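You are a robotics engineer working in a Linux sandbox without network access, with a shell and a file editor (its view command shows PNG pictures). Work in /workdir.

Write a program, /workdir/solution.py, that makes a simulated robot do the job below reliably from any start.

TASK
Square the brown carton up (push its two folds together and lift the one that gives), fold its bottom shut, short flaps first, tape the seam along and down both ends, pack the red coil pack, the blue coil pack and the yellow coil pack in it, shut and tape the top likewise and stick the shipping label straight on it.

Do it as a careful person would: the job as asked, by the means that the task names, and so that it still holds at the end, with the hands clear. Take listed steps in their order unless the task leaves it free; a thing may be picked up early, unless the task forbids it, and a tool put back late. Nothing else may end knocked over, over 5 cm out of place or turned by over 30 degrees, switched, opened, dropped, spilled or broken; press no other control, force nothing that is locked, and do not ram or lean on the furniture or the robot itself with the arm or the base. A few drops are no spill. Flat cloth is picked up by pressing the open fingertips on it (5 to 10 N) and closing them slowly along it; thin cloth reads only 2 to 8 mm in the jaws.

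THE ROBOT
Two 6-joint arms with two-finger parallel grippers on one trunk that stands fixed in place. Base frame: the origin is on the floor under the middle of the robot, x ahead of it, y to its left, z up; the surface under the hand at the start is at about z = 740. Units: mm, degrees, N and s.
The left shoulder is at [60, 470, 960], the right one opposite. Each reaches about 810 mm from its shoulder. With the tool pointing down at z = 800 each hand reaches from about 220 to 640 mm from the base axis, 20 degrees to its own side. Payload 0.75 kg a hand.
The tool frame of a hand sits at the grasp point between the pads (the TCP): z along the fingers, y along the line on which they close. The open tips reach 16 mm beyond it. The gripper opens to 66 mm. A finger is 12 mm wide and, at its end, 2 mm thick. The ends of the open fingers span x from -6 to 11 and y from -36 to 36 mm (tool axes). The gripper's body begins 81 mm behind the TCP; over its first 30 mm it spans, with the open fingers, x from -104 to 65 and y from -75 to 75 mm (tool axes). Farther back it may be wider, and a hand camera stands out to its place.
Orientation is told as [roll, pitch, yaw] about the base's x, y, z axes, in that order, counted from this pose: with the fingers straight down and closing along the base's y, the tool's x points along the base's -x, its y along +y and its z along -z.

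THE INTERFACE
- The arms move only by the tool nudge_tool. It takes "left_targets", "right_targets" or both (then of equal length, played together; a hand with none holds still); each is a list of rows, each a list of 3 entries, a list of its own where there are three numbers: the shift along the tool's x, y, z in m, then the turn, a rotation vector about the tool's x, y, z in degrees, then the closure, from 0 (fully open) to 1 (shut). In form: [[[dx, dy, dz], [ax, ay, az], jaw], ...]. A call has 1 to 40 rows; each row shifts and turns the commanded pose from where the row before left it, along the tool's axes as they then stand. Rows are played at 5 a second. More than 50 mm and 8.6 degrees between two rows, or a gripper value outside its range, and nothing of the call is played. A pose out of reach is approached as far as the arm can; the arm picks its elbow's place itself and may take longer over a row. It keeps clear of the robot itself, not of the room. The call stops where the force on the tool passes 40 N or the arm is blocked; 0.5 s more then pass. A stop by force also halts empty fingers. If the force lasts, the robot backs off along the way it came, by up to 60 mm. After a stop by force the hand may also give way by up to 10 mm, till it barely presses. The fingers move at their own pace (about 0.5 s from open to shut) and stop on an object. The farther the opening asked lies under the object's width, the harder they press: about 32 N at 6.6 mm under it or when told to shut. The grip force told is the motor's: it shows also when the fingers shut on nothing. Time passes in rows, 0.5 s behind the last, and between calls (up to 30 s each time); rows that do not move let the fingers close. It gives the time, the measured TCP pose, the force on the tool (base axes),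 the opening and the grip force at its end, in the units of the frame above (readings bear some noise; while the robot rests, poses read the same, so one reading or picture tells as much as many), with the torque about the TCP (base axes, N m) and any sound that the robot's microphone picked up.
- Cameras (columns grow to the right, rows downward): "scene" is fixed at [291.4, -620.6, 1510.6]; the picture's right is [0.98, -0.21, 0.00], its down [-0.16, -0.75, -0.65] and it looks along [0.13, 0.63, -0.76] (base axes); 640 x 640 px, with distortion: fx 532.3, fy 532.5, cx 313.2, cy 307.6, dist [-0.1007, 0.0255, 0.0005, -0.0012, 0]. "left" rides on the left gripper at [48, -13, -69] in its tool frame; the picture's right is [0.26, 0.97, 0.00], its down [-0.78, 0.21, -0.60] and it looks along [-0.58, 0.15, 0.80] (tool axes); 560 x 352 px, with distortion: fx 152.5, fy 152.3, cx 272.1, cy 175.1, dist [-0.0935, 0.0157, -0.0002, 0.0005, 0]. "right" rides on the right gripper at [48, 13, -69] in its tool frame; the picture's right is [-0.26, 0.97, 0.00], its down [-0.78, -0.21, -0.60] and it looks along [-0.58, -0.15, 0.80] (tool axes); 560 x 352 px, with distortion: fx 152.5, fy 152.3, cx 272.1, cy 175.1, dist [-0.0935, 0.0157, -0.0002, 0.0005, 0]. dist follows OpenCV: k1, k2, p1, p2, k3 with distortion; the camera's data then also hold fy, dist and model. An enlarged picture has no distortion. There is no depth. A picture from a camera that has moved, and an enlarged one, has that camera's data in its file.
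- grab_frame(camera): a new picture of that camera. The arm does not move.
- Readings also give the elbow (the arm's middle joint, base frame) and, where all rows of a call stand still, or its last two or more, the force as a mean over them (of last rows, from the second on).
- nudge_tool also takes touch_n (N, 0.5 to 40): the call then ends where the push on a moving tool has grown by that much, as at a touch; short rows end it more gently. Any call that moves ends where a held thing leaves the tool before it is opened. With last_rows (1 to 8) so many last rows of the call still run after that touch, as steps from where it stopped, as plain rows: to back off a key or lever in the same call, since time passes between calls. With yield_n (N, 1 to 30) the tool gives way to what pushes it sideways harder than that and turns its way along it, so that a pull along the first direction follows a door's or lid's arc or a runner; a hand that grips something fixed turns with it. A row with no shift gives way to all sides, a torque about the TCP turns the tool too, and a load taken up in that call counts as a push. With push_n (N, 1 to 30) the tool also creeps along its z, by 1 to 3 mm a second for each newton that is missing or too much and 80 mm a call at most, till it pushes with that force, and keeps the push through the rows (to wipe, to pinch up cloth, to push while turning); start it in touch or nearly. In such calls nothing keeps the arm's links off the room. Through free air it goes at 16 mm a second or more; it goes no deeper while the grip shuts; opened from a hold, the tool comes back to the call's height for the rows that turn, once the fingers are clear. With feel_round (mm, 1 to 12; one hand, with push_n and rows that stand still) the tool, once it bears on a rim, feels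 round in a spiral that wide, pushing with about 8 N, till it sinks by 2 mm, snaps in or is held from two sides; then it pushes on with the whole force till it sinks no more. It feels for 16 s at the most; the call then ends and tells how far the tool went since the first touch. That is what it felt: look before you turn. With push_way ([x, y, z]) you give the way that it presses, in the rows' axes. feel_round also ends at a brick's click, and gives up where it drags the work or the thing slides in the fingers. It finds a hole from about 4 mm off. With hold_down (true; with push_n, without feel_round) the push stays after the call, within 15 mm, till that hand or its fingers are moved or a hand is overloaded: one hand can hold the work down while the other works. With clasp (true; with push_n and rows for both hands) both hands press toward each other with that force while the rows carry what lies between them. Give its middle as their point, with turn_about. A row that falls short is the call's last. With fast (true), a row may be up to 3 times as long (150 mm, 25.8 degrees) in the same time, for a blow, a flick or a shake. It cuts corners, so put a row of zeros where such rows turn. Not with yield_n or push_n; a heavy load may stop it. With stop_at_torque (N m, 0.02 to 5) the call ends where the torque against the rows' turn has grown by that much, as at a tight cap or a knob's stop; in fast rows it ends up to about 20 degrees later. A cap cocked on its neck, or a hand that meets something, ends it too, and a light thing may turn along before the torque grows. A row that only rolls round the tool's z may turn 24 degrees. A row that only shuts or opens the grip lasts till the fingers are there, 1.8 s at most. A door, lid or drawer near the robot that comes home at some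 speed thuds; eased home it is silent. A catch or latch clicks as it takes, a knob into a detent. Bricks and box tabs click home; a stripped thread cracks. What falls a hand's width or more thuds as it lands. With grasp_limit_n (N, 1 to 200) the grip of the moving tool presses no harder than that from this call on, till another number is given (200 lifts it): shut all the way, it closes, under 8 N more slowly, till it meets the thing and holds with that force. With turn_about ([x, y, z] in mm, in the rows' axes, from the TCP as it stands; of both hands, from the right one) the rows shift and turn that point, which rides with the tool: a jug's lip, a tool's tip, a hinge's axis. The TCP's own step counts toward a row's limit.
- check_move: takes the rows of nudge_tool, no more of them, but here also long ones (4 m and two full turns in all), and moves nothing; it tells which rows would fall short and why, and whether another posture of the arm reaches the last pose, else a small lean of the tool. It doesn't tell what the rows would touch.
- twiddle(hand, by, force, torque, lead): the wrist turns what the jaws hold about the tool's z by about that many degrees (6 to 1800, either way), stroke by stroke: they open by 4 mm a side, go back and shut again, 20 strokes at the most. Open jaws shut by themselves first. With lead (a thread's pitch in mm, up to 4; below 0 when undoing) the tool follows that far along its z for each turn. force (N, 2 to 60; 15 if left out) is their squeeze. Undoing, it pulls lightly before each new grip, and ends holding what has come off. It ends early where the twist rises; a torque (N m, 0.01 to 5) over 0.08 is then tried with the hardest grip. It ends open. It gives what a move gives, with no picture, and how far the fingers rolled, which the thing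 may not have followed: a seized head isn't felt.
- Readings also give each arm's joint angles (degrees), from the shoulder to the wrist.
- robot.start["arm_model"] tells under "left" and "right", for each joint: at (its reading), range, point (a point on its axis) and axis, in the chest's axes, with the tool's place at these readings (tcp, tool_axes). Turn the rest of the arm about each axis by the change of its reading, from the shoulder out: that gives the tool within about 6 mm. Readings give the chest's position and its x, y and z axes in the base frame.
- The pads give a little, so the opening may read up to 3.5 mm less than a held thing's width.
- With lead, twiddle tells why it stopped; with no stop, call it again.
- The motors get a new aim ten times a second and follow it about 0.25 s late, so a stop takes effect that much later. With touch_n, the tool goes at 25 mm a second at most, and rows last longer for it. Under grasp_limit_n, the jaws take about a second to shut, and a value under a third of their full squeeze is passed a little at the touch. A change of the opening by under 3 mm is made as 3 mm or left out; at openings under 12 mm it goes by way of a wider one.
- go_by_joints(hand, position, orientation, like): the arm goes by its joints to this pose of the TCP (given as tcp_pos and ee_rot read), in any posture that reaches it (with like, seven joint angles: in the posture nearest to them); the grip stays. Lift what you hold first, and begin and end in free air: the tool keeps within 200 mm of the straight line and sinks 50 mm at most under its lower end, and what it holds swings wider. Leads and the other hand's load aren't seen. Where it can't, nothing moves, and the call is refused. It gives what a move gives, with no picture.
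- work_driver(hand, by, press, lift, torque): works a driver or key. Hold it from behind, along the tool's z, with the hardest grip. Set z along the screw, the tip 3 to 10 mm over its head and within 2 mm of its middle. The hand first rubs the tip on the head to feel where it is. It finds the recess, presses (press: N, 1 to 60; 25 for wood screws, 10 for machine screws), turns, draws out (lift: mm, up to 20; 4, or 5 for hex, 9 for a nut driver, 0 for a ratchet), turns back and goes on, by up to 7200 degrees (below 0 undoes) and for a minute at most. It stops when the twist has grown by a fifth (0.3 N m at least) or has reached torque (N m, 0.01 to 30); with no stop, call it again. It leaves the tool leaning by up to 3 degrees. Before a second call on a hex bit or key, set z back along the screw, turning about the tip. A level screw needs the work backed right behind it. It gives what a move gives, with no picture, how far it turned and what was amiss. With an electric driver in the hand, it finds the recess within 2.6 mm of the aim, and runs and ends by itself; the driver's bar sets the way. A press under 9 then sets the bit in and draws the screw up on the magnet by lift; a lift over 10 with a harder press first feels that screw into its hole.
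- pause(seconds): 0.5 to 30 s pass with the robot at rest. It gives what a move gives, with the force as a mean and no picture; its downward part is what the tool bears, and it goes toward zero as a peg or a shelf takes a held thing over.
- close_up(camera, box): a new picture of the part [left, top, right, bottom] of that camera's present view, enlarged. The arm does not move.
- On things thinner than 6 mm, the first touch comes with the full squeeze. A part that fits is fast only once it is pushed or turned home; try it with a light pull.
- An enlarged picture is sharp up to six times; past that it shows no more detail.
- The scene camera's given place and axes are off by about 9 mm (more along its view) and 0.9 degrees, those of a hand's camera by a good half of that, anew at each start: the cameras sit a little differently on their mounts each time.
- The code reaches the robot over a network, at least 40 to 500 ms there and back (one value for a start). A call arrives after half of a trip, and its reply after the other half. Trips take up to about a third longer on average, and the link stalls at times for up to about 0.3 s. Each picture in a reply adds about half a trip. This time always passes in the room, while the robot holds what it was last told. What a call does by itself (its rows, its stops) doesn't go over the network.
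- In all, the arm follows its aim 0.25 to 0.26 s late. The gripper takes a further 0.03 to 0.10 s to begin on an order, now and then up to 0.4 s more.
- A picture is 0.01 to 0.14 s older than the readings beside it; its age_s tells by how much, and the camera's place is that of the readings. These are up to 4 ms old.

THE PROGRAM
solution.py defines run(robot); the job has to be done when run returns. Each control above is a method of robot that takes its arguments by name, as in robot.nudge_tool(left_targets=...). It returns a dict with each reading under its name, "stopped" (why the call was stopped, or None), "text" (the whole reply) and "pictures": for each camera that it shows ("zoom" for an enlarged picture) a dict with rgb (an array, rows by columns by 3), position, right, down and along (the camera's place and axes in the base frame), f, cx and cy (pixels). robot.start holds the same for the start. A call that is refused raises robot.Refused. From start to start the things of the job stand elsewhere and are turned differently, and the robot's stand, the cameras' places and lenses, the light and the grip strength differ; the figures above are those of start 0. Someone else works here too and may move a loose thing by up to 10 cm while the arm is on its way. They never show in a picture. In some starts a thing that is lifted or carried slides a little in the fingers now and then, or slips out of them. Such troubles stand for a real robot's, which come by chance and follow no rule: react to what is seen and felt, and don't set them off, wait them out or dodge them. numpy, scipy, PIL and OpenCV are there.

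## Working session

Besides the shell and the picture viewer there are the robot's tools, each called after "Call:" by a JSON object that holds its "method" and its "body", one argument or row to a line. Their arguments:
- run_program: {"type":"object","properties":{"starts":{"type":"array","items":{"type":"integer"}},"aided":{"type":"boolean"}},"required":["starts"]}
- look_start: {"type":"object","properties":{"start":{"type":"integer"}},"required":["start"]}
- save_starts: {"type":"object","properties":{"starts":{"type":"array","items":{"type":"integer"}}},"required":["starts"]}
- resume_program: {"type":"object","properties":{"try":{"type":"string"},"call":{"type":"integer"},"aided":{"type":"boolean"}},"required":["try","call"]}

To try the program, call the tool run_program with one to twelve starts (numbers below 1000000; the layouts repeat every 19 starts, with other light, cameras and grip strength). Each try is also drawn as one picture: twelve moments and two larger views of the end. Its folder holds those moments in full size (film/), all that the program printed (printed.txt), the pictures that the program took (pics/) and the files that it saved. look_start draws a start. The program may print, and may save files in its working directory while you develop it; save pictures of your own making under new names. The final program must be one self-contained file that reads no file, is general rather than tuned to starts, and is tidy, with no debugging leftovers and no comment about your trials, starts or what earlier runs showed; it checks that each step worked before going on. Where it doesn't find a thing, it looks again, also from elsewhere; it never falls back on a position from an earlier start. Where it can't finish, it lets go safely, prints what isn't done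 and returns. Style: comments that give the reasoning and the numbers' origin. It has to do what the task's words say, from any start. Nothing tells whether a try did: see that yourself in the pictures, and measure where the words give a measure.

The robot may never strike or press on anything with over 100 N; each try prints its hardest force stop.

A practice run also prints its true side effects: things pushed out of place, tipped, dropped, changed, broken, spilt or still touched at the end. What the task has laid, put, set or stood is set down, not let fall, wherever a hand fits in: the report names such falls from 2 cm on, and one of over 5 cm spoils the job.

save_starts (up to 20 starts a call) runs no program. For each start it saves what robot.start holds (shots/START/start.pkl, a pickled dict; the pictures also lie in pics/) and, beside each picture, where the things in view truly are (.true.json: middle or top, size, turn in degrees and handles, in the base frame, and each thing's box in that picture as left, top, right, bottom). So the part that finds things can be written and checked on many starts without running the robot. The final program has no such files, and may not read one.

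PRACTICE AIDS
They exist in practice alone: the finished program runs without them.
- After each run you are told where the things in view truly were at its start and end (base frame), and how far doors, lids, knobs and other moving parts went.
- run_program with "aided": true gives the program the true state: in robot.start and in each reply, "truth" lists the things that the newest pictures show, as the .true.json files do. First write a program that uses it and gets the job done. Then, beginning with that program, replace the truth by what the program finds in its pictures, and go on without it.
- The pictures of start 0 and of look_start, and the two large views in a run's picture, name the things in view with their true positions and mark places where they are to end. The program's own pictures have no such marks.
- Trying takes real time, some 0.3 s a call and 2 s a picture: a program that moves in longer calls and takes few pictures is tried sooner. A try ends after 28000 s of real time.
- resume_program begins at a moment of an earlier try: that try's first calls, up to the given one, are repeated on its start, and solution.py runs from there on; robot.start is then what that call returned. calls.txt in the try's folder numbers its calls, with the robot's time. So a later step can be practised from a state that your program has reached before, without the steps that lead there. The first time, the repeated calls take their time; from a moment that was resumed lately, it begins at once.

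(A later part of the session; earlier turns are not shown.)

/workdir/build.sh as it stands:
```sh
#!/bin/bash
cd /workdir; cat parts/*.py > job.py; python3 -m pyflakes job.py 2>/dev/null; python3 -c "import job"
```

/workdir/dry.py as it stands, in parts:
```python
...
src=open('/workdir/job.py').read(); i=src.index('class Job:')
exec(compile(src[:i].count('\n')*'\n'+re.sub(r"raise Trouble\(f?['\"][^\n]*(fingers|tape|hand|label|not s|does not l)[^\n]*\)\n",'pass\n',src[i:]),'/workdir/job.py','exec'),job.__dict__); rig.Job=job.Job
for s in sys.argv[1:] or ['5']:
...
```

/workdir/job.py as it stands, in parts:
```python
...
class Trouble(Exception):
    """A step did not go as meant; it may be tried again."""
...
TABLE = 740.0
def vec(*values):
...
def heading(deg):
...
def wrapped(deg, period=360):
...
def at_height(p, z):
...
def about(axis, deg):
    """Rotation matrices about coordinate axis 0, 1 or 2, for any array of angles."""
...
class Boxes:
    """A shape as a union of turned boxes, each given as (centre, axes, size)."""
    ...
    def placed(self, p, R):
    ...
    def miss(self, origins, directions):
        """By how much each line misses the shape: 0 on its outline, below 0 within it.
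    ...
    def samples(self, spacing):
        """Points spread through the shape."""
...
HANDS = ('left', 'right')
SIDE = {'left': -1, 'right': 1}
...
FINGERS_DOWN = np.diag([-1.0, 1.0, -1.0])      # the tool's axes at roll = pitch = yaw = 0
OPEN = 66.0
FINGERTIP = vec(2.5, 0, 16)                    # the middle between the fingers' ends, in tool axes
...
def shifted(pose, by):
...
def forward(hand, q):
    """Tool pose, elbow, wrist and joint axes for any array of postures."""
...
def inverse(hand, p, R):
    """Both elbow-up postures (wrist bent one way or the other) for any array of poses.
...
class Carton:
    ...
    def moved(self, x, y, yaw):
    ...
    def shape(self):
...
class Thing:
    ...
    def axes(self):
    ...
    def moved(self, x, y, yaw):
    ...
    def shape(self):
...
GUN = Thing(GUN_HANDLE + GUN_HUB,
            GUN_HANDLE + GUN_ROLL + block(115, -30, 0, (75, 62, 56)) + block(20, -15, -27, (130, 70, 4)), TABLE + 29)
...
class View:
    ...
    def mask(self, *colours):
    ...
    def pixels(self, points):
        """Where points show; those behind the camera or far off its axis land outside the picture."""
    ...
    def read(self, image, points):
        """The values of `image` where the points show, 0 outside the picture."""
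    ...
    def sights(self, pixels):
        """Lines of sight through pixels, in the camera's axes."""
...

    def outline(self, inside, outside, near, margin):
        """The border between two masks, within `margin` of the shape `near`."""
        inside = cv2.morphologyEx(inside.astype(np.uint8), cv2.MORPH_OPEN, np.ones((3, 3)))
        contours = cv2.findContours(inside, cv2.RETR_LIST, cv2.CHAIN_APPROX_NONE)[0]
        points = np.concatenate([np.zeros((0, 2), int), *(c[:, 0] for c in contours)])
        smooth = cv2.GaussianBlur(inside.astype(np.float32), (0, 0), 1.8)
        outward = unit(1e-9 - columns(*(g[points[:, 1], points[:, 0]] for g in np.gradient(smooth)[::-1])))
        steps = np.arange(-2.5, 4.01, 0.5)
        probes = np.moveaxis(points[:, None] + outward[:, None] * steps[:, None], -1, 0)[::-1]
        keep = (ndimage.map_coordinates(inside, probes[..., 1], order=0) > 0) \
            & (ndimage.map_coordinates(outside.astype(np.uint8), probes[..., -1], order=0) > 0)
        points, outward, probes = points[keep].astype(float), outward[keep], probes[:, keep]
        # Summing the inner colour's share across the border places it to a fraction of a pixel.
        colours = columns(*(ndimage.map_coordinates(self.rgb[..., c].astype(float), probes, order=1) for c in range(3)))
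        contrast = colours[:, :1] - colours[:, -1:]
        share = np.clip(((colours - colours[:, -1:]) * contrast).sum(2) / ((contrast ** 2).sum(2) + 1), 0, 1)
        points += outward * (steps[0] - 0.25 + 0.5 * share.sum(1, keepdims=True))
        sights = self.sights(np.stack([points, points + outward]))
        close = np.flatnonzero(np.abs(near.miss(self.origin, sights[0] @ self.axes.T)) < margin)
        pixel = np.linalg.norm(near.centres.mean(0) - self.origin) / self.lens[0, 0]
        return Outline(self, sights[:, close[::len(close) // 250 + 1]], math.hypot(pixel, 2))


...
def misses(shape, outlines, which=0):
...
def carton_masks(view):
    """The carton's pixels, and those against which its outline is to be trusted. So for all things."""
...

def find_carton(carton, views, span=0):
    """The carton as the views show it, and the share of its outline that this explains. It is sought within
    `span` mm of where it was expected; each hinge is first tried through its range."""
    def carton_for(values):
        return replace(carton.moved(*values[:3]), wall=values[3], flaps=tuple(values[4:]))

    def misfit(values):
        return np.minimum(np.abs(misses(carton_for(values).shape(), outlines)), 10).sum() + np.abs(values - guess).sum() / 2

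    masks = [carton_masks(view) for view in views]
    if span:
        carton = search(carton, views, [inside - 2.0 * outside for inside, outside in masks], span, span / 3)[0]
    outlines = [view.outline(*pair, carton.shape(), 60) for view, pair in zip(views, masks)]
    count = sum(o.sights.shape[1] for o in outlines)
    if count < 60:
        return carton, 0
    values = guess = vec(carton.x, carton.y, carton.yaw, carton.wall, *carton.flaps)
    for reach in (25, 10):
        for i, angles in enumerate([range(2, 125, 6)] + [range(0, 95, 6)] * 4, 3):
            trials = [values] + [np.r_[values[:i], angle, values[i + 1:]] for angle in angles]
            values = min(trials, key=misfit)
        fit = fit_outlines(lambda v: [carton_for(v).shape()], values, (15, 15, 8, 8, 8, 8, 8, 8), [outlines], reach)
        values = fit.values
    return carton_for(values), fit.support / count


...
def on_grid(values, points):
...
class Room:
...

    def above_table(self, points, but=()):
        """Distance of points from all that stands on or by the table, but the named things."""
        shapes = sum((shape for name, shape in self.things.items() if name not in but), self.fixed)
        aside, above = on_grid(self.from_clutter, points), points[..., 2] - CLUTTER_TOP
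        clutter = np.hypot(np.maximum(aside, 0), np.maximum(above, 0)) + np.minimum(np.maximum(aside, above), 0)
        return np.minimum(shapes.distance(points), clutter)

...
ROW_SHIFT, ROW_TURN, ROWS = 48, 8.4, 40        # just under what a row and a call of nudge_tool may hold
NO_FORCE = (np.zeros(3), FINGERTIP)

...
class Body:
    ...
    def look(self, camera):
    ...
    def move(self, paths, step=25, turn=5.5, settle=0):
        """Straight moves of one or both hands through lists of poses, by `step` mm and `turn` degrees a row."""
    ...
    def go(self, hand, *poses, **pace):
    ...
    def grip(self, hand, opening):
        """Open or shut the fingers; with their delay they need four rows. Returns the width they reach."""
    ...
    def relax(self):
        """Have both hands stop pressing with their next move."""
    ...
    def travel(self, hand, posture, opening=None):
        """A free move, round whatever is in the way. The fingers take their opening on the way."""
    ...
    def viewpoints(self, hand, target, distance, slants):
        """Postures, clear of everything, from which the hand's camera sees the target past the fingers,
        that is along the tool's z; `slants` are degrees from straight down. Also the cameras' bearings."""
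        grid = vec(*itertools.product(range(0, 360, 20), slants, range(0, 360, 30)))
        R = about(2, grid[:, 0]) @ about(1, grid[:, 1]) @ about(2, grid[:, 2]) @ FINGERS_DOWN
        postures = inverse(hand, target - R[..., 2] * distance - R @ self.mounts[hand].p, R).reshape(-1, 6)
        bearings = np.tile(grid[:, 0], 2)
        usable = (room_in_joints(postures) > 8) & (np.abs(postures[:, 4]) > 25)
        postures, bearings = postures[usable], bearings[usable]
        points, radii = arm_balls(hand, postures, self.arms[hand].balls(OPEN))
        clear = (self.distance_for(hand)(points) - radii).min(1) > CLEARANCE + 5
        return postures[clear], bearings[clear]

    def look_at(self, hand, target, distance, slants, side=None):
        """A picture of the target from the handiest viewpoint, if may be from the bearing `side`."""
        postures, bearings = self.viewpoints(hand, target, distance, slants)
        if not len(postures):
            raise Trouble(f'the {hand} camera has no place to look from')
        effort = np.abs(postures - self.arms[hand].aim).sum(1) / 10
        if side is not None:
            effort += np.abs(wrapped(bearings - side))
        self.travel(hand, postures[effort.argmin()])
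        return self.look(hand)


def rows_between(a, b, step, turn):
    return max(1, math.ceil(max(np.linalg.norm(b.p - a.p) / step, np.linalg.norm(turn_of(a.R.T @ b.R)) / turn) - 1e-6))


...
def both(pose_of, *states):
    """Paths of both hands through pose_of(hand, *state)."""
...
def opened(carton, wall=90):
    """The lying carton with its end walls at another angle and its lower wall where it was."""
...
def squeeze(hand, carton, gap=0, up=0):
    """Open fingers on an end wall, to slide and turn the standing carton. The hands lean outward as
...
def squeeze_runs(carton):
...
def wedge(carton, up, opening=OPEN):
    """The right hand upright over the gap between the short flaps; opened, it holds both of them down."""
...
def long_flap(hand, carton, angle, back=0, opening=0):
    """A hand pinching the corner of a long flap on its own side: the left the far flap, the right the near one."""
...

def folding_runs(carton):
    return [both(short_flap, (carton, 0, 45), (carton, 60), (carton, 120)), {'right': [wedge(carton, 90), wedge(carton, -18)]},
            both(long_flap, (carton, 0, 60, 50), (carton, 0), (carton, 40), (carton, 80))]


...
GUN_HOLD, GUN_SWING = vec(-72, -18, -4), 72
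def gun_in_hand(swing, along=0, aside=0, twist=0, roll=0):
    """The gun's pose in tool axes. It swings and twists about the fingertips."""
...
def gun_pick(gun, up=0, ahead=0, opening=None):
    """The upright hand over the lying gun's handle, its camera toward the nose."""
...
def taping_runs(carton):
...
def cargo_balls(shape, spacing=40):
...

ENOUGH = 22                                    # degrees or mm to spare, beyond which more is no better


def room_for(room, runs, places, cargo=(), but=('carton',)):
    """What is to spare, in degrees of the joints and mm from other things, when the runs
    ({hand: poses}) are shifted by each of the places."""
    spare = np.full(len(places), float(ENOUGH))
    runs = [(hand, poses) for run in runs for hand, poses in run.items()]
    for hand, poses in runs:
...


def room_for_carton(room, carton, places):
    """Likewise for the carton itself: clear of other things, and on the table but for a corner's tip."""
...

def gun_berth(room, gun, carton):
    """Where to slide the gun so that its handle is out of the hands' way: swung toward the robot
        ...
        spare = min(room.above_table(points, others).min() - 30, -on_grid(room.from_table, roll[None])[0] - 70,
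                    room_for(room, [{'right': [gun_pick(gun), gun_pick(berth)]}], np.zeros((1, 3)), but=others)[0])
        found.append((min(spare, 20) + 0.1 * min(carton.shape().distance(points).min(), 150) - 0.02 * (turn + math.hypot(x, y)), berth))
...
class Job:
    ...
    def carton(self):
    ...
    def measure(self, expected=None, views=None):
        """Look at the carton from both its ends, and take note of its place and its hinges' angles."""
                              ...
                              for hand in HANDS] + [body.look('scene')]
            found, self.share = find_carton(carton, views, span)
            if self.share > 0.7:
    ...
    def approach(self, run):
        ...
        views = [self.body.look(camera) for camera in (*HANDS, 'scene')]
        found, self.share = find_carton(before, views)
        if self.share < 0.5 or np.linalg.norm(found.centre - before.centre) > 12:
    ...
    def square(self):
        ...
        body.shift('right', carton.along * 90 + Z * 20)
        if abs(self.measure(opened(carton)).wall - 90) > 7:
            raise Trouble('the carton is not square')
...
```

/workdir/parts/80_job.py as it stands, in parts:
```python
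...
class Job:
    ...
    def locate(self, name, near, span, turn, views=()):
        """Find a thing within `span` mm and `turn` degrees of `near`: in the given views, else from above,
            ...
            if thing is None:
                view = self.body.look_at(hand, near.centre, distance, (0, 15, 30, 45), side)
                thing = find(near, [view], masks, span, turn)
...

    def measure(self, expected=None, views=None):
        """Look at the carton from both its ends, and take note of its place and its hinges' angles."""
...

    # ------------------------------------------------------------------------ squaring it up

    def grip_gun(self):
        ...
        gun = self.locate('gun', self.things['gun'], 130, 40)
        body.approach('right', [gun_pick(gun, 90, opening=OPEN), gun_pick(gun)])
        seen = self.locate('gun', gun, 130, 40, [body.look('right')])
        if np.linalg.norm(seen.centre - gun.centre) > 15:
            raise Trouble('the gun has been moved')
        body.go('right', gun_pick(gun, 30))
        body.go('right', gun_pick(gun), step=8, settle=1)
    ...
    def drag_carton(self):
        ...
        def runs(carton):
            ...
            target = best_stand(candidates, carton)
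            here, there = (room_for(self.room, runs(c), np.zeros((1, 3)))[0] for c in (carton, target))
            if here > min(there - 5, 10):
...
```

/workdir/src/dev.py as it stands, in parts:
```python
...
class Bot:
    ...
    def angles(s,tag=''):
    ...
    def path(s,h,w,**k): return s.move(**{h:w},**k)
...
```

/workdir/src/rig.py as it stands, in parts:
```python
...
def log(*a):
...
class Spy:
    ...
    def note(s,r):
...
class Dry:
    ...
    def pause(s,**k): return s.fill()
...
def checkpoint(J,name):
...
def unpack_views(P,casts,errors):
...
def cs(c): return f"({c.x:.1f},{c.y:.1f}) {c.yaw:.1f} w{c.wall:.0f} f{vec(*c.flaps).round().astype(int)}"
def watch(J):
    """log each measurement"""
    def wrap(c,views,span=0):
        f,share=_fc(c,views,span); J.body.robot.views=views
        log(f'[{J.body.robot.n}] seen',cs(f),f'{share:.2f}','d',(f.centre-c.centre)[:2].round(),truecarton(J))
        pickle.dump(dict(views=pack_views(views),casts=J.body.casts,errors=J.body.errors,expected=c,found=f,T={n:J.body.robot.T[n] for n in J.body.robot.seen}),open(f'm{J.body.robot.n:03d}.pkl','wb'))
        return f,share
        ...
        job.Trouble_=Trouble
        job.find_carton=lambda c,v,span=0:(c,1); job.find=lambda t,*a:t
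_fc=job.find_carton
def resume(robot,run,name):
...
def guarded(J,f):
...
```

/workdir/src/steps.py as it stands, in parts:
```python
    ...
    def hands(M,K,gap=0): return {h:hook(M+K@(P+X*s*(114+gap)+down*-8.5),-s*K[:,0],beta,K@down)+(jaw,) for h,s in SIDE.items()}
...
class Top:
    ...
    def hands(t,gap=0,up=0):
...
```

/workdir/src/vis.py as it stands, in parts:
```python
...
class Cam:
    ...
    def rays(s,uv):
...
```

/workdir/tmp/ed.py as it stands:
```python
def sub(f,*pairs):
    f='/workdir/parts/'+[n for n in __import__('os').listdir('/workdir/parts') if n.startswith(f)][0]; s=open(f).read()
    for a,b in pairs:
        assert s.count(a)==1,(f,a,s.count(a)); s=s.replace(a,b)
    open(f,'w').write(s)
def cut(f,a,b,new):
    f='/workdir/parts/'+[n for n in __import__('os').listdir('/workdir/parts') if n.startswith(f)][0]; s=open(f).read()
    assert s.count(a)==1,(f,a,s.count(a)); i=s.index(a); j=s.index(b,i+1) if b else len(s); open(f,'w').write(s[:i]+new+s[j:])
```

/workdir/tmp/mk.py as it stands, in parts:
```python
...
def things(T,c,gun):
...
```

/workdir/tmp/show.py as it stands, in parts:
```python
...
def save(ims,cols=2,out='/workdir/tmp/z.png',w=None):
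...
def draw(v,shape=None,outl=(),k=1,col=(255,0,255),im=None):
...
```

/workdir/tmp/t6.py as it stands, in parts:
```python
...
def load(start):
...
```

View /workdir/runs/070_start14/film.png

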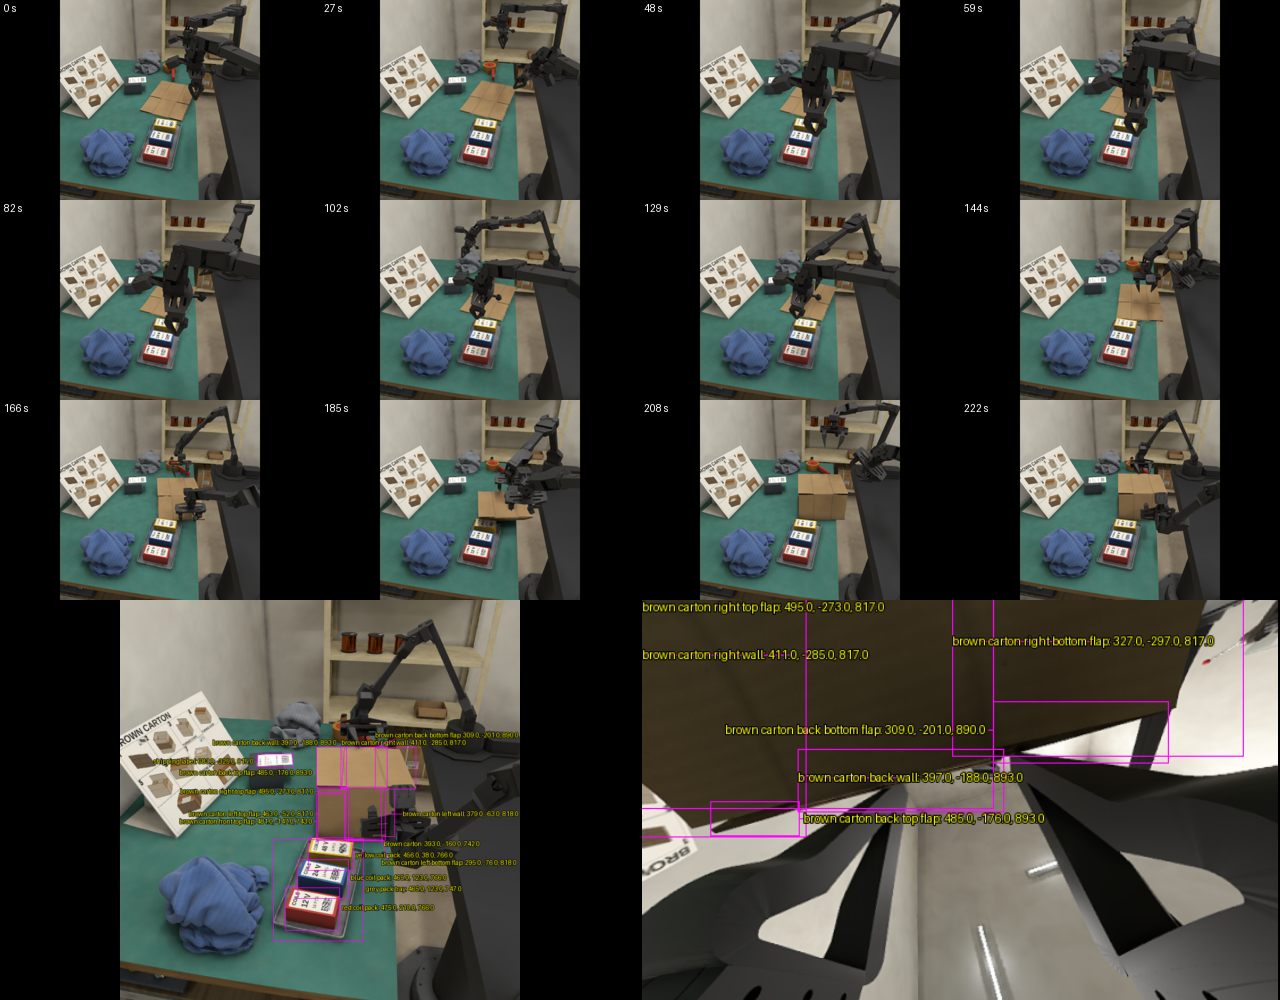

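Call:
{"method": "resume_program", "body": {
  "try": "069_start14",
  "call": 42,
  "aided": true
}}

```text
start 14: the program ran to its end; ended at 250 s after 68 calls; force stops 0; side effects: none; picture: runs/071_start14/film.png
truly, at the start (base frame, mm): brown carton middle [472.0, -173.0, 742.0], turned -104.0 degrees; red coil pack middle [475.0, 210.0, 766.0], turned -95.0 degrees; brown carton inside top [429.0, -163.0, 818.0], turned -104.0 degrees; blue coil pack middle [465.0, 123.0, 766.0], turned -97.0 degrees; yellow coil pack middle [455.0, 35.0, 766.0], turned -94.0 degrees; shipping label middle [683.0, -325.0, 815.0], turned -75.0 degrees; brown carton back bottom flap middle [351.0, -298.0, 751.0], turned to 0.0 degrees (shut 90.0, open 0.0); brown carton front bottom flap middle [386.0, -152.0, 742.0], turned to 0.0 degrees (shut 90.0, open 0.0); brown carton left bottom flap middle [398.0, -119.0, 748.0], turned to 0.0 degrees (shut 90.0, open 0.0); brown carton back wall middle [437.0, -319.0, 751.0], turned to 178.0 degrees (shut 90.0, open 0.0); brown carton left wall middle [481.0, -139.0, 748.0], turned to 2.0 degrees (shut 90.0, open 0.0); grey pack tray middle [465.0, 123.0, 747.0], turned -96.0 degrees; brown carton back top flap middle [523.0, -340.0, 751.0], turned to 0.0 degrees (shut 90.0, open 0.0); brown carton front top flap middle [559.0, -194.0, 742.0], turned to 0.0 degrees (shut 90.0, open 0.0); brown carton left top flap middle [563.0, -159.0, 748.0], turned to 0.0 degrees (shut 90.0, open 0.0); label feeder middle [708.0, -318.0, 777.0], turned -75.0 degrees
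truly, at the end (base frame, mm): brown carton middle [324.0, -130.0, 866.0], turned -87.0 degrees; red coil pack middle [475.0, 210.0, 766.0], turned -95.0 degrees; brown carton inside top [401.0, -127.0, 911.0], turned -87.0 degrees; blue coil pack middle [465.0, 123.0, 766.0], turned -97.0 degrees; yellow coil pack middle [456.0, 39.0, 766.0], turned -95.0 degrees; shipping label middle [683.0, -325.0, 815.0], turned -75.0 degrees; brown carton right bottom flap middle [405.0, -249.0, 951.0], turned to 0.1 degrees (shut 90.0, open 0.0); brown carton left bottom flap middle [396.0, -26.0, 951.0], turned to -0.0 degrees (shut 90.0, open 0.0); brown carton front bottom flap middle [325.0, -130.0, 955.0], turned to 0.3 degrees (shut 90.0, open 0.0); brown carton back bottom flap middle [477.0, -145.0, 955.0], turned to 0.3 degrees (shut 90.0, open 0.0); brown carton right wall middle [406.0, -249.0, 866.0], turned to 81.8 degrees (shut 90.0, open 0.0); brown carton left wall middle [396.0, -26.0, 866.0], turned to 81.8 degrees (shut 90.0, open 0.0); brown carton back wall middle [477.0, -145.0, 866.0], turned to 98.2 degrees (shut 90.0, open 0.0); brown carton right top flap middle [405.0, -249.0, 782.0], turned to -0.0 degrees (shut 90.0, open 0.0); brown carton left top flap middle [396.0, -27.0, 782.0], turned to 1.3 degrees (shut 90.0, open 0.0); brown carton front top flap middle [325.0, -130.0, 778.0], turned to 1.5 degrees (shut 90.0, open 0.0)
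truly, parts that move: brown carton back bottom flap turns from 90 (shut) to 0 (open) degrees: 0 at the start, 0 to 0.3 on the way, 0.3 at the end; brown carton front bottom flap turns from 90 (shut) to 0 (open) degrees: 0 at the start, 0 to 0.3 on the way, 0.3 at the end; brown carton left bottom flap turns from 90 (shut) to 0 (open) degrees: 0 at the start, 0 to 0 on the way, -0 at the end; brown carton back wall turns from 90 (shut) to 0 (open) degrees: 178 at the start, 45 to 178 on the way, 98.2 at the end; brown carton left wall turns from 90 (shut) to 0 (open) degrees: 2 at the start, 2 to 135 on the way, 81.8 at the end; brown carton back top flap turns from 90 (shut) to 0 (open) degrees: 0 at the start, 0 to 0 on the way, 0 at the end; brown carton front top flap turns from 90 (shut) to 0 (open) degrees: 0 at the start, 0 to 1.5 on the way, 1.5 at the end; brown carton left top flap turns from 90 (shut) to 0 (open) degrees: 0 at the start, 0 to 1.3 on the way, 1.3 at the end
```

```bash
cd /workdir && cat $(ls -d runs/* | tail -1)/log.txt | cut -c1-250
```

```text
gun [ 472.4 -622.8  -85.4] -> [ 436.3 -673.8  -55.4] carton (448.3,-254.4) -104.4 w2 f[0 0 0 0]
gun now [ 435.4 -669.1  -53.8]
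## checkpoint parked call 53 t None
[57] seen (447.4,-255.0) -104.5 w2 f[  0   0 103   1] 0.85 d [-1. -1.] true ? Fb0 lb0 bb0 Ft0 lt0 bt0 lw2
[67] seen (388.9,-238.8) -85.3 w2 f[-3  4 15  0] 0.75 d [19.  1.] true ? lb0 Fb0 bb0 bt0 lt0 Ft0 lw2
## checkpoint dragged call 67 t None
[72] seen (394.2,-234.9) -83.6 w-2 f[  3   4  16 -10] 0.73 d [5. 4.] true [ 388.  -237.7  746. ] -84.9 lb0 rb0 bb0 lt0 rt0 Ft0 bt0 lw2
[92] seen (388.3,-174.9) -85.6 w85 f[ 2  4 15 -1] 0.73 d [ 5. -9.] true [ 385.9 -176.2  818.5] -84.7 bb0 lb0 rb0 Fb0 bt0 rt0 lt1 Ft0 lw85
## checkpoint square call 92 t None
stand (390.0,-150.0) -90.0 w90 f[0 0 0 0]
[99] seen (386.1,-176.2) -87.6 w84 f[ 2  4 15  0] 0.72 d [-2. -1.] true [ 385.9 -176.2  818.5] -84.7 rb0 lb0 bb0 lt1 rt0 bt0 Ft0 lw85
[110] seen (396.2,-145.1) -89.5 w81 f[ 0  0  0 -1] 0.88 d [6. 5.] true [ 396.1 -145.8  866. ] -87.8 rb0 lb0 Fb0 bb0 rt0 lt1 Ft2 lw82
## checkpoint bottomup call 110 t None
```

```bash
cd /workdir && cat > tmp/mv.py <<'E'
"""mv.py RUN N.. : draw measurements"""
import sys; sys.path.insert(0,'/workdir/src')
from rig import *
ims=[]; d=sorted(glob.glob(f'/workdir/runs/{sys.argv[1]}*'))[0]
for n in sys.argv[2:]:
    D=pickle.load(open(f'{d}/m{int(n):03d}.pkl','rb')); V=unpack_views(D['views'],D['casts'],D['errors']); c=D['found']
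    for v in V:
        o=v.outline(*carton_masks(v),c.shape(),60); im=draw(v,c.shape(),[o],2); u=(v.pixels(c.centre)*2).astype(int); h=330 if v.camera!='scene' else 230
        im=np.pad(im,((h,h),(h,h),(0,0)))[u[1]:u[1]+2*h,u[0]:u[0]+2*h] if (u>0).all() else im
        ims.append(cv2.resize(im,(420,420),interpolation=cv2.INTER_AREA))
save(ims,3)
E
python3 tmp/mv.py 071 72 92
```

```text
(no output)
```

View /workdir/tmp/z.png

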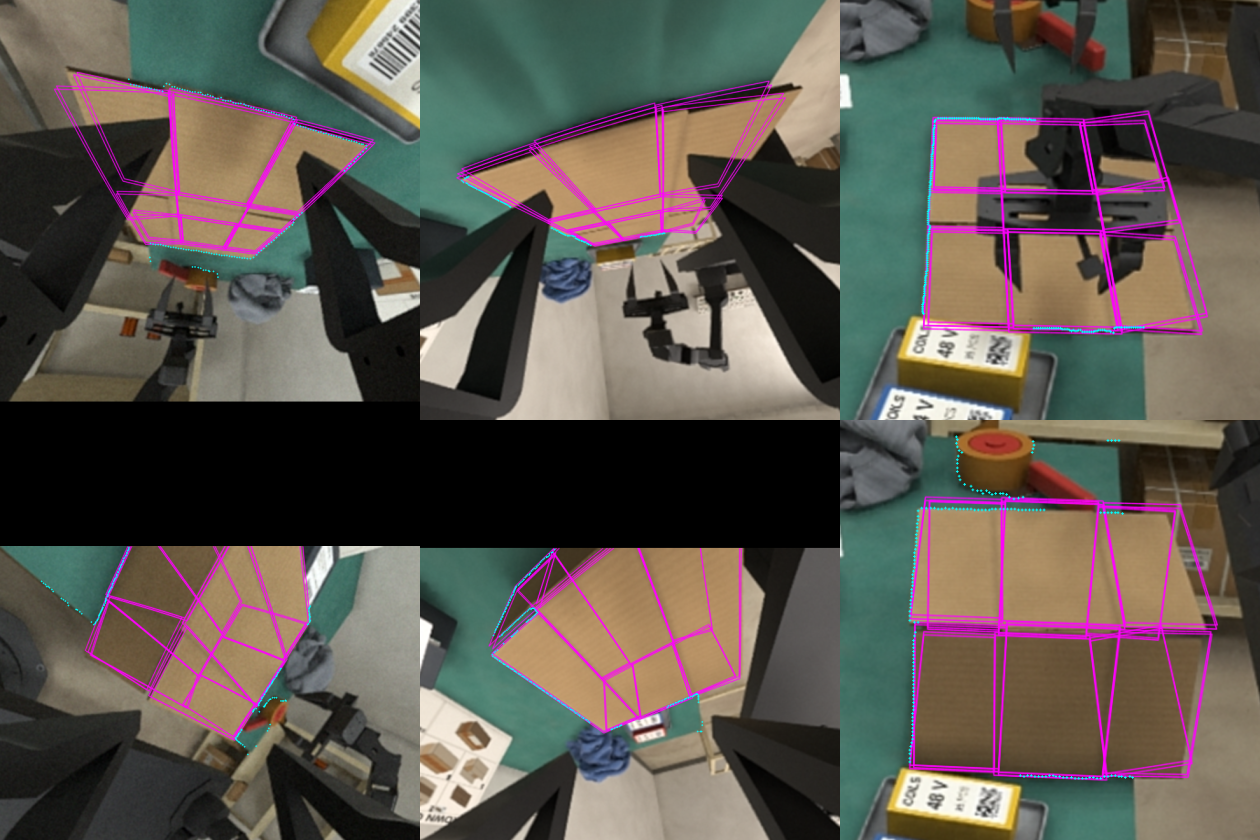

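```bash
cd /workdir && cat > tmp/e4.py <<'E'
import sys; sys.path.insert(0,'/workdir/tmp')
from ed import *
sub('40',('''    def outline(self, inside, outside, near, margin):
        """The border between two masks, within `margin` of the shape `near`."""''','''    def outline(self, inside, outside, near, margin, trusted=None):
        """The border between two masks, within `margin` of the shape `near`, where trusted(origin, rays)."""'''),
('''        close = np.flatnonzero(np.abs(near.miss(self.origin, sights[0] @ self.axes.T)) < margin)
''','''        rays = sights[0] @ self.axes.T
        close = np.flatnonzero((np.abs(near.miss(self.origin, rays)) < margin) & (trusted(self.origin, rays) if trusted else True))
'''),
("def find_carton(carton, views, span=0):","def find_carton(carton, views, room, span=0):"),
("carton.shape(), 60) for view, pair in zip(views, masks)]\n    count","carton.shape(), 60, room.on_bare_table) for view, pair in zip(views, masks)]\n    count"),
("wall=values[3], flaps=tuple(values[4:]))","wall=max(values[3], 2), flaps=tuple(values[4:]) or carton.flaps)"),
('''    values = guess = vec(carton.x, carton.y, carton.yaw, carton.wall, *carton.flaps)
''','''    flaps = () if carton.lying else carton.flaps
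    values = guess = vec(carton.x, carton.y, carton.yaw, carton.wall, *flaps)
'''),("[range(0, 95, 6)] * 4, 3)","[range(0, 95, 6)] * len(flaps), 3)"),
("(15, 15, 8, 8, 8, 8, 8, 8), [outlines]","[15, 15, 8, 8] + [8] * len(flaps), [outlines]"))
sub('50',('''    def above_table(self''','''    def on_bare_table(self, origin, rays):
        """Which lines of sight end well inside the table's edge and pass the other things by. The floor,
        the tape roll and a pack's shaded side all have nearly the carton's colour."""
        ends = origin + rays * (TABLE - origin[2]) / np.minimum(rays[:, 2:], -1e-3)
        others = sum((shape for name, shape in self.things.items() if name != 'carton'), Boxes())
        return (on_grid(self.from_table, ends) < -15) & (others.miss(origin, rays) > 10)

    def above_table(self'''))
sub('60',('''sees the target past the fingers,
        that is along the tool's z; `slants` are degrees from straight down. Also the cameras' bearings."""''','''sees the target past the fingers;
        `slants` are degrees from straight down. Also the cameras' bearings."""'''),
("        postures = inverse(hand, target - R[..., 2] * distance - R @ self.mounts[hand].p, R).reshape(-1, 6)\n",
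"        camera = target - R[..., 2] * distance\n        R = R @ about(1, CLEAR_FIELD)\n        postures = inverse(hand, camera - R @ self.mounts[hand].p, R).reshape(-1, 6)\n"),
("NO_FORCE = ","CLEAR_FIELD = 10                               # a hand camera sees freely from 12 degrees outside the tool's z to 28 inside\nNO_FORCE = "))
sub('80',("find_carton(carton, views, span)","find_carton(carton, views, self.room, span)"),("find_carton(before, views)","find_carton(before, views, self.room)"),
("if abs(self.measure(opened(carton)).wall - 90) > 7:","if not 79 < self.measure(opened(carton)).wall < 100:"))
E
python3 tmp/e4.py; sed -i 's/def wrap(c,views,span=0)/def wrap(c,views,room,span=0)/; s/_fc(c,views,span)/_fc(c,views,room,span)/; s/lambda c,v,span=0:/lambda c,v,r,span=0:/; s/expected=c,found=f,/expected=c,found=f,room=room,/' src/rig.py; sed -i "s/c.shape(),60)/c.shape(),60,D['room'].on_bare_table)/" tmp/mv.py; ./build.sh; cat > tmp/mr.py <<'E'
"""refit the measurements of a run"""
import sys; sys.path.insert(0,'/workdir/src')
from rig import *
d=sorted(glob.glob(f'/workdir/runs/{sys.argv[1]}*'))[0]
for f in sorted(glob.glob(d+'/m*.pkl')):
    D=pickle.load(open(f,'rb')); V=unpack_views(D['views'],D['casts'],D['errors']); t=time.time()
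    room=D.get('room') or pickle.load(open(d+'/state_parked.pkl','rb'))[0].room
    c,sh=find_carton(D['expected'],V,room); print(f[-7:-4],cs(c),round(sh,2),'was',cs(D['found']),round(time.time()-t,1))
E
python3 tmp/mr.py 071; python3 -c "
from job import *
R=FINGERS_DOWN@about(1,10); print(R.T@-Z)"
```

```text
057 (447.6,-255.5) -104.3 w2 f[0 0 0 0] 0.75 was (447.4,-255.0) -104.5 w2 f[  0   0 103   1] 0.2
067 (388.2,-238.5) -85.1 w2 f[0 0 0 0] 0.73 was (388.9,-238.8) -85.3 w2 f[-3  4 15  0] 0.2
072 (389.3,-237.2) -86.2 w2 f[-3  4 15  0] 0.69 was (394.2,-234.9) -83.6 w-2 f[  3   4  16 -10] 0.2
092 (388.2,-174.9) -85.6 w85 f[-3  4 15  0] 0.79 was (388.3,-174.9) -85.6 w85 f[ 2  4 15 -1] 0.2
099 (391.2,-178.9) -84.7 w102 f[ 2  4 15 -1] 0.67 was (386.1,-176.2) -87.6 w84 f[ 2  4 15  0] 0.1
110 (396.5,-145.7) -89.7 w82 f[ 0  0  0 -1] 0.83 was (396.2,-145.1) -89.5 w81 f[ 0  0  0 -1] 0.3
[-0.17364818  0.          0.98480775]
```

```bash
cd /workdir && cat > tmp/mv.py <<'E'
"""mv.py RUN N.. : draw measurements (refitted); unexplained points red"""
import sys; sys.path.insert(0,'/workdir/src')
from rig import *
ims=[]; d=sorted(glob.glob(f'/workdir/runs/{sys.argv[1]}*'))[0]
for n in sys.argv[2:]:
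    D=pickle.load(open(f'{d}/m{int(n):03d}.pkl','rb')); V=unpack_views(D['views'],D['casts'],D['errors'])
    room=D.get('room') or pickle.load(open(d+'/state_parked.pkl','rb'))[0].room; c,sh=find_carton(D['expected'],V,room); print(n,cs(c),round(sh,2))
    for v in V:
        o=v.outline(*carton_masks(v),c.shape(),60,room.on_bare_table); im=draw(v,c.shape(),[],2,(255,255,255)); u=(v.pixels(c.centre)*2).astype(int); h=250 if v.camera!='scene' else 230
        if o.sights.shape[1]:
            r=misses(c.shape(),[o]); ok=misses(c.shape(),[o],1)>r+.05; print('  ',v.camera,len(r),np.percentile(r,[5,25,50,75,95]),round(ok.mean(),2))
            for p,a,k in zip(v.pixels(v.origin+o.sights[0]@v.axes.T*300),r,ok): cv2.circle(im,tuple(int(x) for x in (p+.5)*2),2,(255,255,0) if not k else (0,255,255) if abs(a)<3 else (255,0,0),-1)
        im=np.pad(im,((h,h),(h,h),(0,0)))[u[1]:u[1]+2*h,u[0]:u[0]+2*h] if (u>0).all() else im
        ims.append(cv2.resize(im,(380,380),interpolation=cv2.INTER_AREA))
save(ims,3)
E
python3 tmp/mv.py 071 67 110
```

```text
67 (388.2,-238.5) -85.1 w2 f[0 0 0 0] 0.73
   left 121 [-1.2 -0.9 -0.7 -0.3  0.3] 0.98
   right 149 [-0.9 -0.5  0.1  0.3  0.6] 1.0
   scene 128 [-11.6 -10.9  -1.7   3.8   7.3] 0.96
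110 (396.5,-145.7) -89.7 w82 f[ 0  0  0 -1] 0.83
   left 100 [-3.9 -1.5 -1.3 -1.1  0.8] 1.0
   right 159 [-2.3 -1.1 -0.3 -0.1  0.6] 1.0
   scene 243 [-5.4 -1.4  0.3  0.7 11.1] 0.95
```

View /workdir/tmp/z.png

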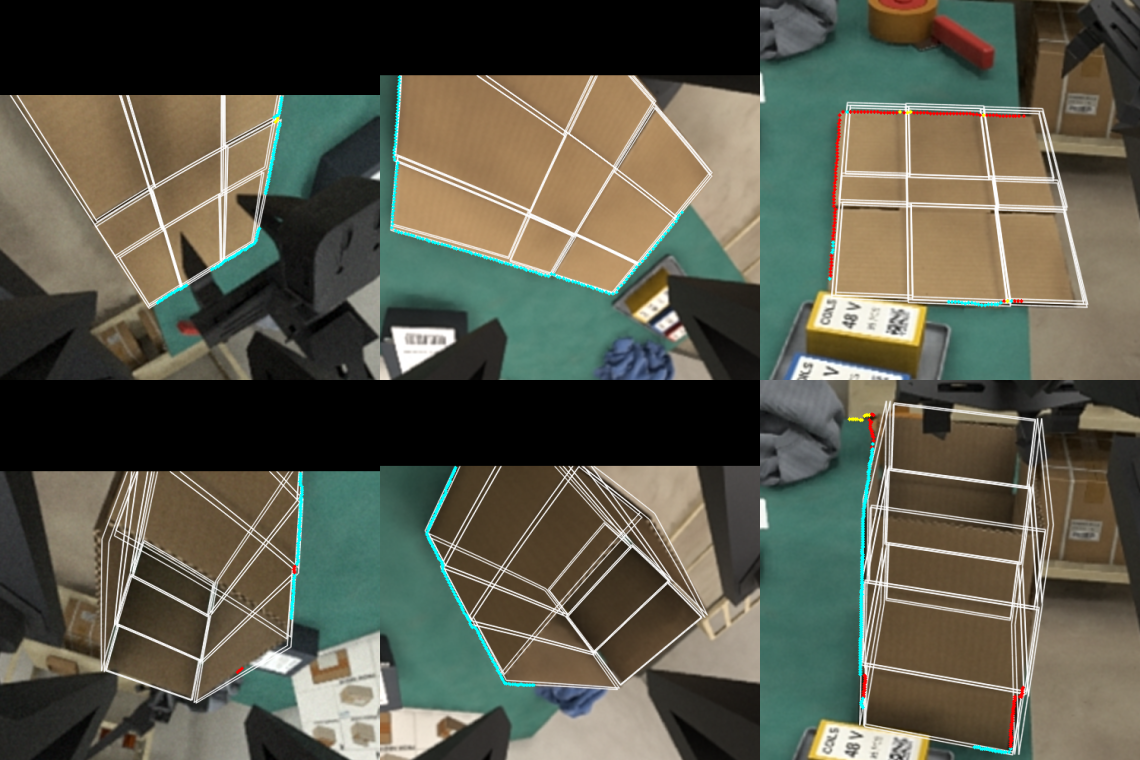

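```bash
cd /workdir && cat > tmp/e5.py <<'E'
import sys; sys.path.insert(0,'/workdir/tmp')
from ed import *
cut('60','    def look_at(self','def rows_between','''    def look_at(self, hand, shape, distance, slants, side=None):
        """A picture of the shape from a handy viewpoint that shows most of it, if may be from the bearing `side`."""
        points = shape.samples(60)
        postures, bearings = self.viewpoints(hand, points.mean(0), distance, slants)
        if not len(postures):
            raise Trouble(f'the {hand} camera has no place to look from')
        tool = forward(hand, postures)
        seen = (points - tool.p[:, None]) @ tool.R - self.mounts[hand].p
        shown = np.abs(np.degrees(np.arctan2(-seen[..., 0], seen[..., 2])) - CLEAR_FIELD) < 20
        effort = np.abs(postures - self.arms[hand].aim).sum(1) / 10 - 100 * shown.mean(1)
        if side is not None:
            effort += np.abs(wrapped(bearings - side))
        self.travel(hand, postures[effort.argmin()])
        return self.look(hand)


''')
sub('60',("a hand camera sees freely from 12 degrees outside the tool's z to 28 inside","a hand camera sees freely to 20 degrees either side of this angle to the tool's z"))
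sub('80',("look_at(hand, near.centre, distance","look_at(hand, near.shape(), distance"))
cut('80','    def measure(self','    # ------------------------------------------------------------------------ squaring','''    def measure(self, expected=None):
        """Look at the carton from above and from both ends, and take note of its place and its hinges' angles."""
        body, carton = self.body, self.note('carton', expected or self.carton)
        for span, aside in ((0, 20), (130, -20), (200, 50)):
            views = [body.look_at('right', carton.shape(), 390, (0, 12, 24)),
                     body.look_at('right', carton.shape(), 390, (35, 45, 55), carton.yaw - aside),
                     body.look_at('left', carton.shape(), 390, (25, 35, 45, 55), carton.yaw + 180 + aside)]
            found, share = find_carton(carton, views, self.room, span)
            if share > 0.75:
                return self.note('carton', found)
        raise Trouble('the carton does not look as it should')

    def approach(self, run, name='carton'):
        """Bring the hands to the first poses of their runs, and make sure that nobody has moved the
        thing meanwhile: then a camera would see the table where it is thought to be."""
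        for hand, poses in run.items():
            self.body.approach(hand, poses)
        points = self.things[name].shape().samples(25)
        for view in map(self.body.look, (*run, 'scene')):
            if view.read(ndimage.binary_erosion(view.mask('table'), iterations=4), points).mean() > 0.05:
                raise Trouble(f'the {name} has been moved')

''')
sub('80',('''        body.approach('right', [gun_pick(gun, 90, opening=OPEN), gun_pick(gun)])
        seen = self.locate('gun', gun, 130, 40, [body.look('right')])
        if np.linalg.norm(seen.centre - gun.centre) > 15:
            raise Trouble('the gun has been moved')
''','''        self.approach({'right': [gun_pick(gun, 90, opening=OPEN), gun_pick(gun)]}, 'gun')
'''))
sub('70',("cargo=(), but=('carton',))","cargo=(), but=('carton',))"))
E
python3 tmp/e5.py; cat >> parts/80_job.py <<'E'

    # ------------------------------------------------------------------------ shutting an end

    def crease(self):
        """Bend both short flaps in as far as they go, and hold them there. They spring back to about 72 degrees."""
        body, carton = self.body, self.carton
        self.approach(folding_runs(carton)[0])
        body.move(both(short_flap, (carton, 0, 8)), step=15)
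        for hand, arm in body.arms.items():
            arm.push = ((SIDE[hand] * carton.along * 0.5 - Z * 0.87) * 5, FINGERTIP)
        body.move(both(short_flap, *((carton, angle) for angle in np.linspace(0, 120, 8))), step=8, settle=1)
        body.pause(8)
        body.relax()
        body.move(both(short_flap, *((carton, angle, 8) for angle in np.linspace(120, 36, 5))), step=12)
        body.move({hand: [shifted(arm.goal, Z * 50 + SIDE[hand] * carton.along * 60)] for hand, arm in body.arms.items()})
        self.measure(replace(carton, flaps=(72, 72, 0, 0)))

    def pinch_flap(self, hand, carton, angle):
        self.body.go(hand, long_flap(hand, carton, angle, 0, 50), step=12)
        self.body.grip(hand, 0)
        if self.body.arms[hand].width < 1.2:
            raise Trouble('the fingers missed a long flap')
        self.body.arms[hand].push = (-Z * 3, FINGERTIP)

    def bend_flap(self, hand, carton, start, end):
        self.body.go(hand, *(long_flap(hand, carton, angle) for angle in np.linspace(start, end, int(abs(end - start)) // 7 + 2)), step=6, turn=3)

    def fold(self):
        """Fold the long flaps over the short ones. Those stand up far enough to jam them, so the right
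        hand holds them down until the far flap has them covered."""
        body, carton = self.body, self.carton
        _, wedging, pinching = folding_runs(carton)
        self.approach({**wedging, 'left': pinching['left']})
        body.go('right', wedge(carton, 12, 50), step=15)
        body.grip('right', OPEN)
        body.right.push = (-Z * 2, FINGERTIP)
        body.go('right', wedge(carton, -18), step=4, settle=2)
        self.pinch_flap('left', carton, 0)
        self.bend_flap('left', carton, 0, 60)
        body.right.push = NO_FORCE
        body.go('right', wedge(carton, -18, 40), wedge(carton, 100, 40), step=15)
        self.bend_flap('left', carton, 60, CREASED)
        body.approach('right', pinching['right'])
        self.pinch_flap('right', carton, 0)
        self.bend_flap('right', carton, 0, CREASED)
        body.pause(6)
        body.relax()
        for state in ((55, 0, 0), (46, 0, 25), (46, 60, 25)):
            body.move(both(long_flap, (carton, *state)), step=10, settle=1)
        self.measure(replace(carton, flaps=LOOSE))

    def slide(self, *stops):
        """Slide the standing carton through the stops between the hands. They are slippery, so it follows
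        only along its length or turning on the spot."""
        body, carton = self.body, self.carton
        self.approach({hand: squeeze_runs(carton)[hand] + [squeeze(hand, stop) for stop in stops] for hand in HANDS})
        body.move(both(squeeze, (carton, 15)))
        body.move(both(squeeze, (carton,)), step=8)
        for stop in stops:
            parts = int(abs(stop.yaw - carton.yaw)) // 20 + 1
            for begin, end in itertools.pairwise(np.linspace((carton.x, carton.y, carton.yaw), (stop.x, stop.y, stop.yaw), parts + 1)):
                for hand, arm in body.arms.items():
                    arm.push = (-SIDE[hand] * heading((begin[2] + end[2]) / 2) * 6, FINGERTIP)
                body.move(both(squeeze, *((carton.moved(*place),) for place in np.linspace(begin, end, 4))), step=10, turn=4)
            carton = stop
        body.relax()
        body.move(both(squeeze, (carton, 15), (carton, 20, 60)))
        self.measure(carton)

    def bring(self, yaws, runs_for, cargo=()):
        """Slide the carton to where there is room for runs_for(carton), unless it stands there."""
        for _ in range(3):
            here = room_for(self.room, runs_for(self.carton), HERE, cargo)[0]
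            there, stops = best_slide(self.room, self.carton, yaws, runs_for, cargo)
            if here > min(there - 4, 10):
                return
            self.slide(*stops)
E
cat > tmp/e6.py <<'E'
import sys; sys.path.insert(0,'/workdir/tmp')
from ed import *
sub('70',('''def folding_runs(carton):''','''# Long flaps held at CREASED degrees spring back to about 46, and leave the short ones at about 85.
CREASED, LOOSE = 80, (85, 85, 46, 46)


def folding_runs(carton):'''),("(carton, 40), (carton, 80))]","(carton, 40), (carton, CREASED))]"),
("def room_for(room","def room_for(room"),("beyond which more is no better\n","beyond which more is no better\nHERE = np.zeros((1, 3))\n"),
("gun_pick(berth)]}], np.zeros((1, 3))","gun_pick(berth)]}], HERE"),
('''def gun_berth(''','''def best_slide(room, carton, yaws, runs_for, cargo=()):
    """The best way to slide the carton along its length, turn it to one of the yaws, and slide it
    along its length again, so that runs_for(carton) has room. Returns what is to spare and the stops."""
    ticks = np.arange(-150, 151, 10)
    pivots = at_height(carton.centre, 0) + ticks[:, None] * carton.along
    found = []
    for yaw in yaws:
        turning = [carton.moved(0, 0, angle) for angle in np.linspace(carton.yaw, yaw, 4)]
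        spare = np.min([np.minimum(room_for_carton(room, c, pivots), room_for(room, [both(squeeze, (c,))], pivots)) for c in turning], 0) + 8
        usable = np.flatnonzero(spare > min(spare.max() - 5, 5))
        first, second = (grid.ravel() for grid in np.meshgrid(usable, ticks))
        origin = turning[-1]
        places = pivots[first] + second[:, None] * origin.along
        spare = np.min([spare[first], room_for_carton(room, origin, places), room_for(room, [squeeze_runs(origin)], places) + 8,
                        room_for(room, runs_for(origin), places, cargo)], 0)
        merit = spare - 0.03 * (np.abs(ticks[first]) + np.abs(second) + 2 * abs(yaw - carton.yaw))
        i = merit.argmax()
        stops = [carton.moved(*pivots[first[i], :2], carton.yaw), carton.moved(*pivots[first[i], :2], yaw), carton.moved(*places[i, :2], yaw)]
        found.append((merit[i], spare[i], stops))
    return max(found, key=lambda entry: entry[0])[1:]


def gun_berth('''))
sub('80',("runs(c), np.zeros((1, 3)))","runs(c), HERE)"))
E
python3 tmp/e6.py; ./build.sh; cat > solution.py <<'E'
import sys; sys.path.insert(0,'/workdir/src')
from rig import *
def run(robot):
    J=resume(robot,'071_start14','bottomup'); b=J.body
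    def steps():
        J.measure(); J.crease(); checkpoint(J,'creased')
        J.fold(); checkpoint(J,'folded')
        held=gun_in_hand(GUN_SWING); CG=[('right',cargo_balls(GUN.body.placed(held.p,held.R)))]
        t=time.time(); s,st=best_slide(J.room,J.carton,range(-55,-14,5),taping_runs,CG); log(s,[cs(c) for c in st],time.time()-t)
        J.bring(range(-55,-14,5),taping_runs,CG); log('spare',room_for(J.room,taping_runs(J.carton),HERE,CG)); checkpoint(J,'brought')
    guarded(J,steps)
E
python3 dry.py 14; cat tmp/log.txt
```

```text
14 ["path('/workdir/solution.py')['run'](R); print(s,'dry ok, rows',R.rows,'cpu',round(time.time()-t,1))", 'solution.py", line 11, in run', 'src/rig.py", line 99, in guarded', 'solution.py", line 6, in steps', 'job.py", line 1554, in crease', 'job.py", line 1438, in approach'] Trouble('the carton has been moved')
TROUBLE the carton has been moved ['line 1554, in crease', 'line 1438, in approach']
```

```bash
cd /workdir && sed -i 's/(fingers|tape|hand|label|not s|does not l)/(fingers|tape|hand|label|not s|does not l|moved)/' dry.py && python3 dry.py 14; cat tmp/log.txt
```

```text
14 dry ok, rows 481 cpu 7.4
## checkpoint creased call 132 t None
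## checkpoint folded call 161 t None
6.057786259459025 ['(396.6,-195.1) -89.5 w81 f[85 85 46 46]', '(396.6,-195.1) -40.0 w81 f[85 85 46 46]', '(396.6,-195.1) -40.0 w81 f[85 85 46 46]'] 2.0404775142669678
spare [6.2]
## checkpoint brought call 180 t None
```

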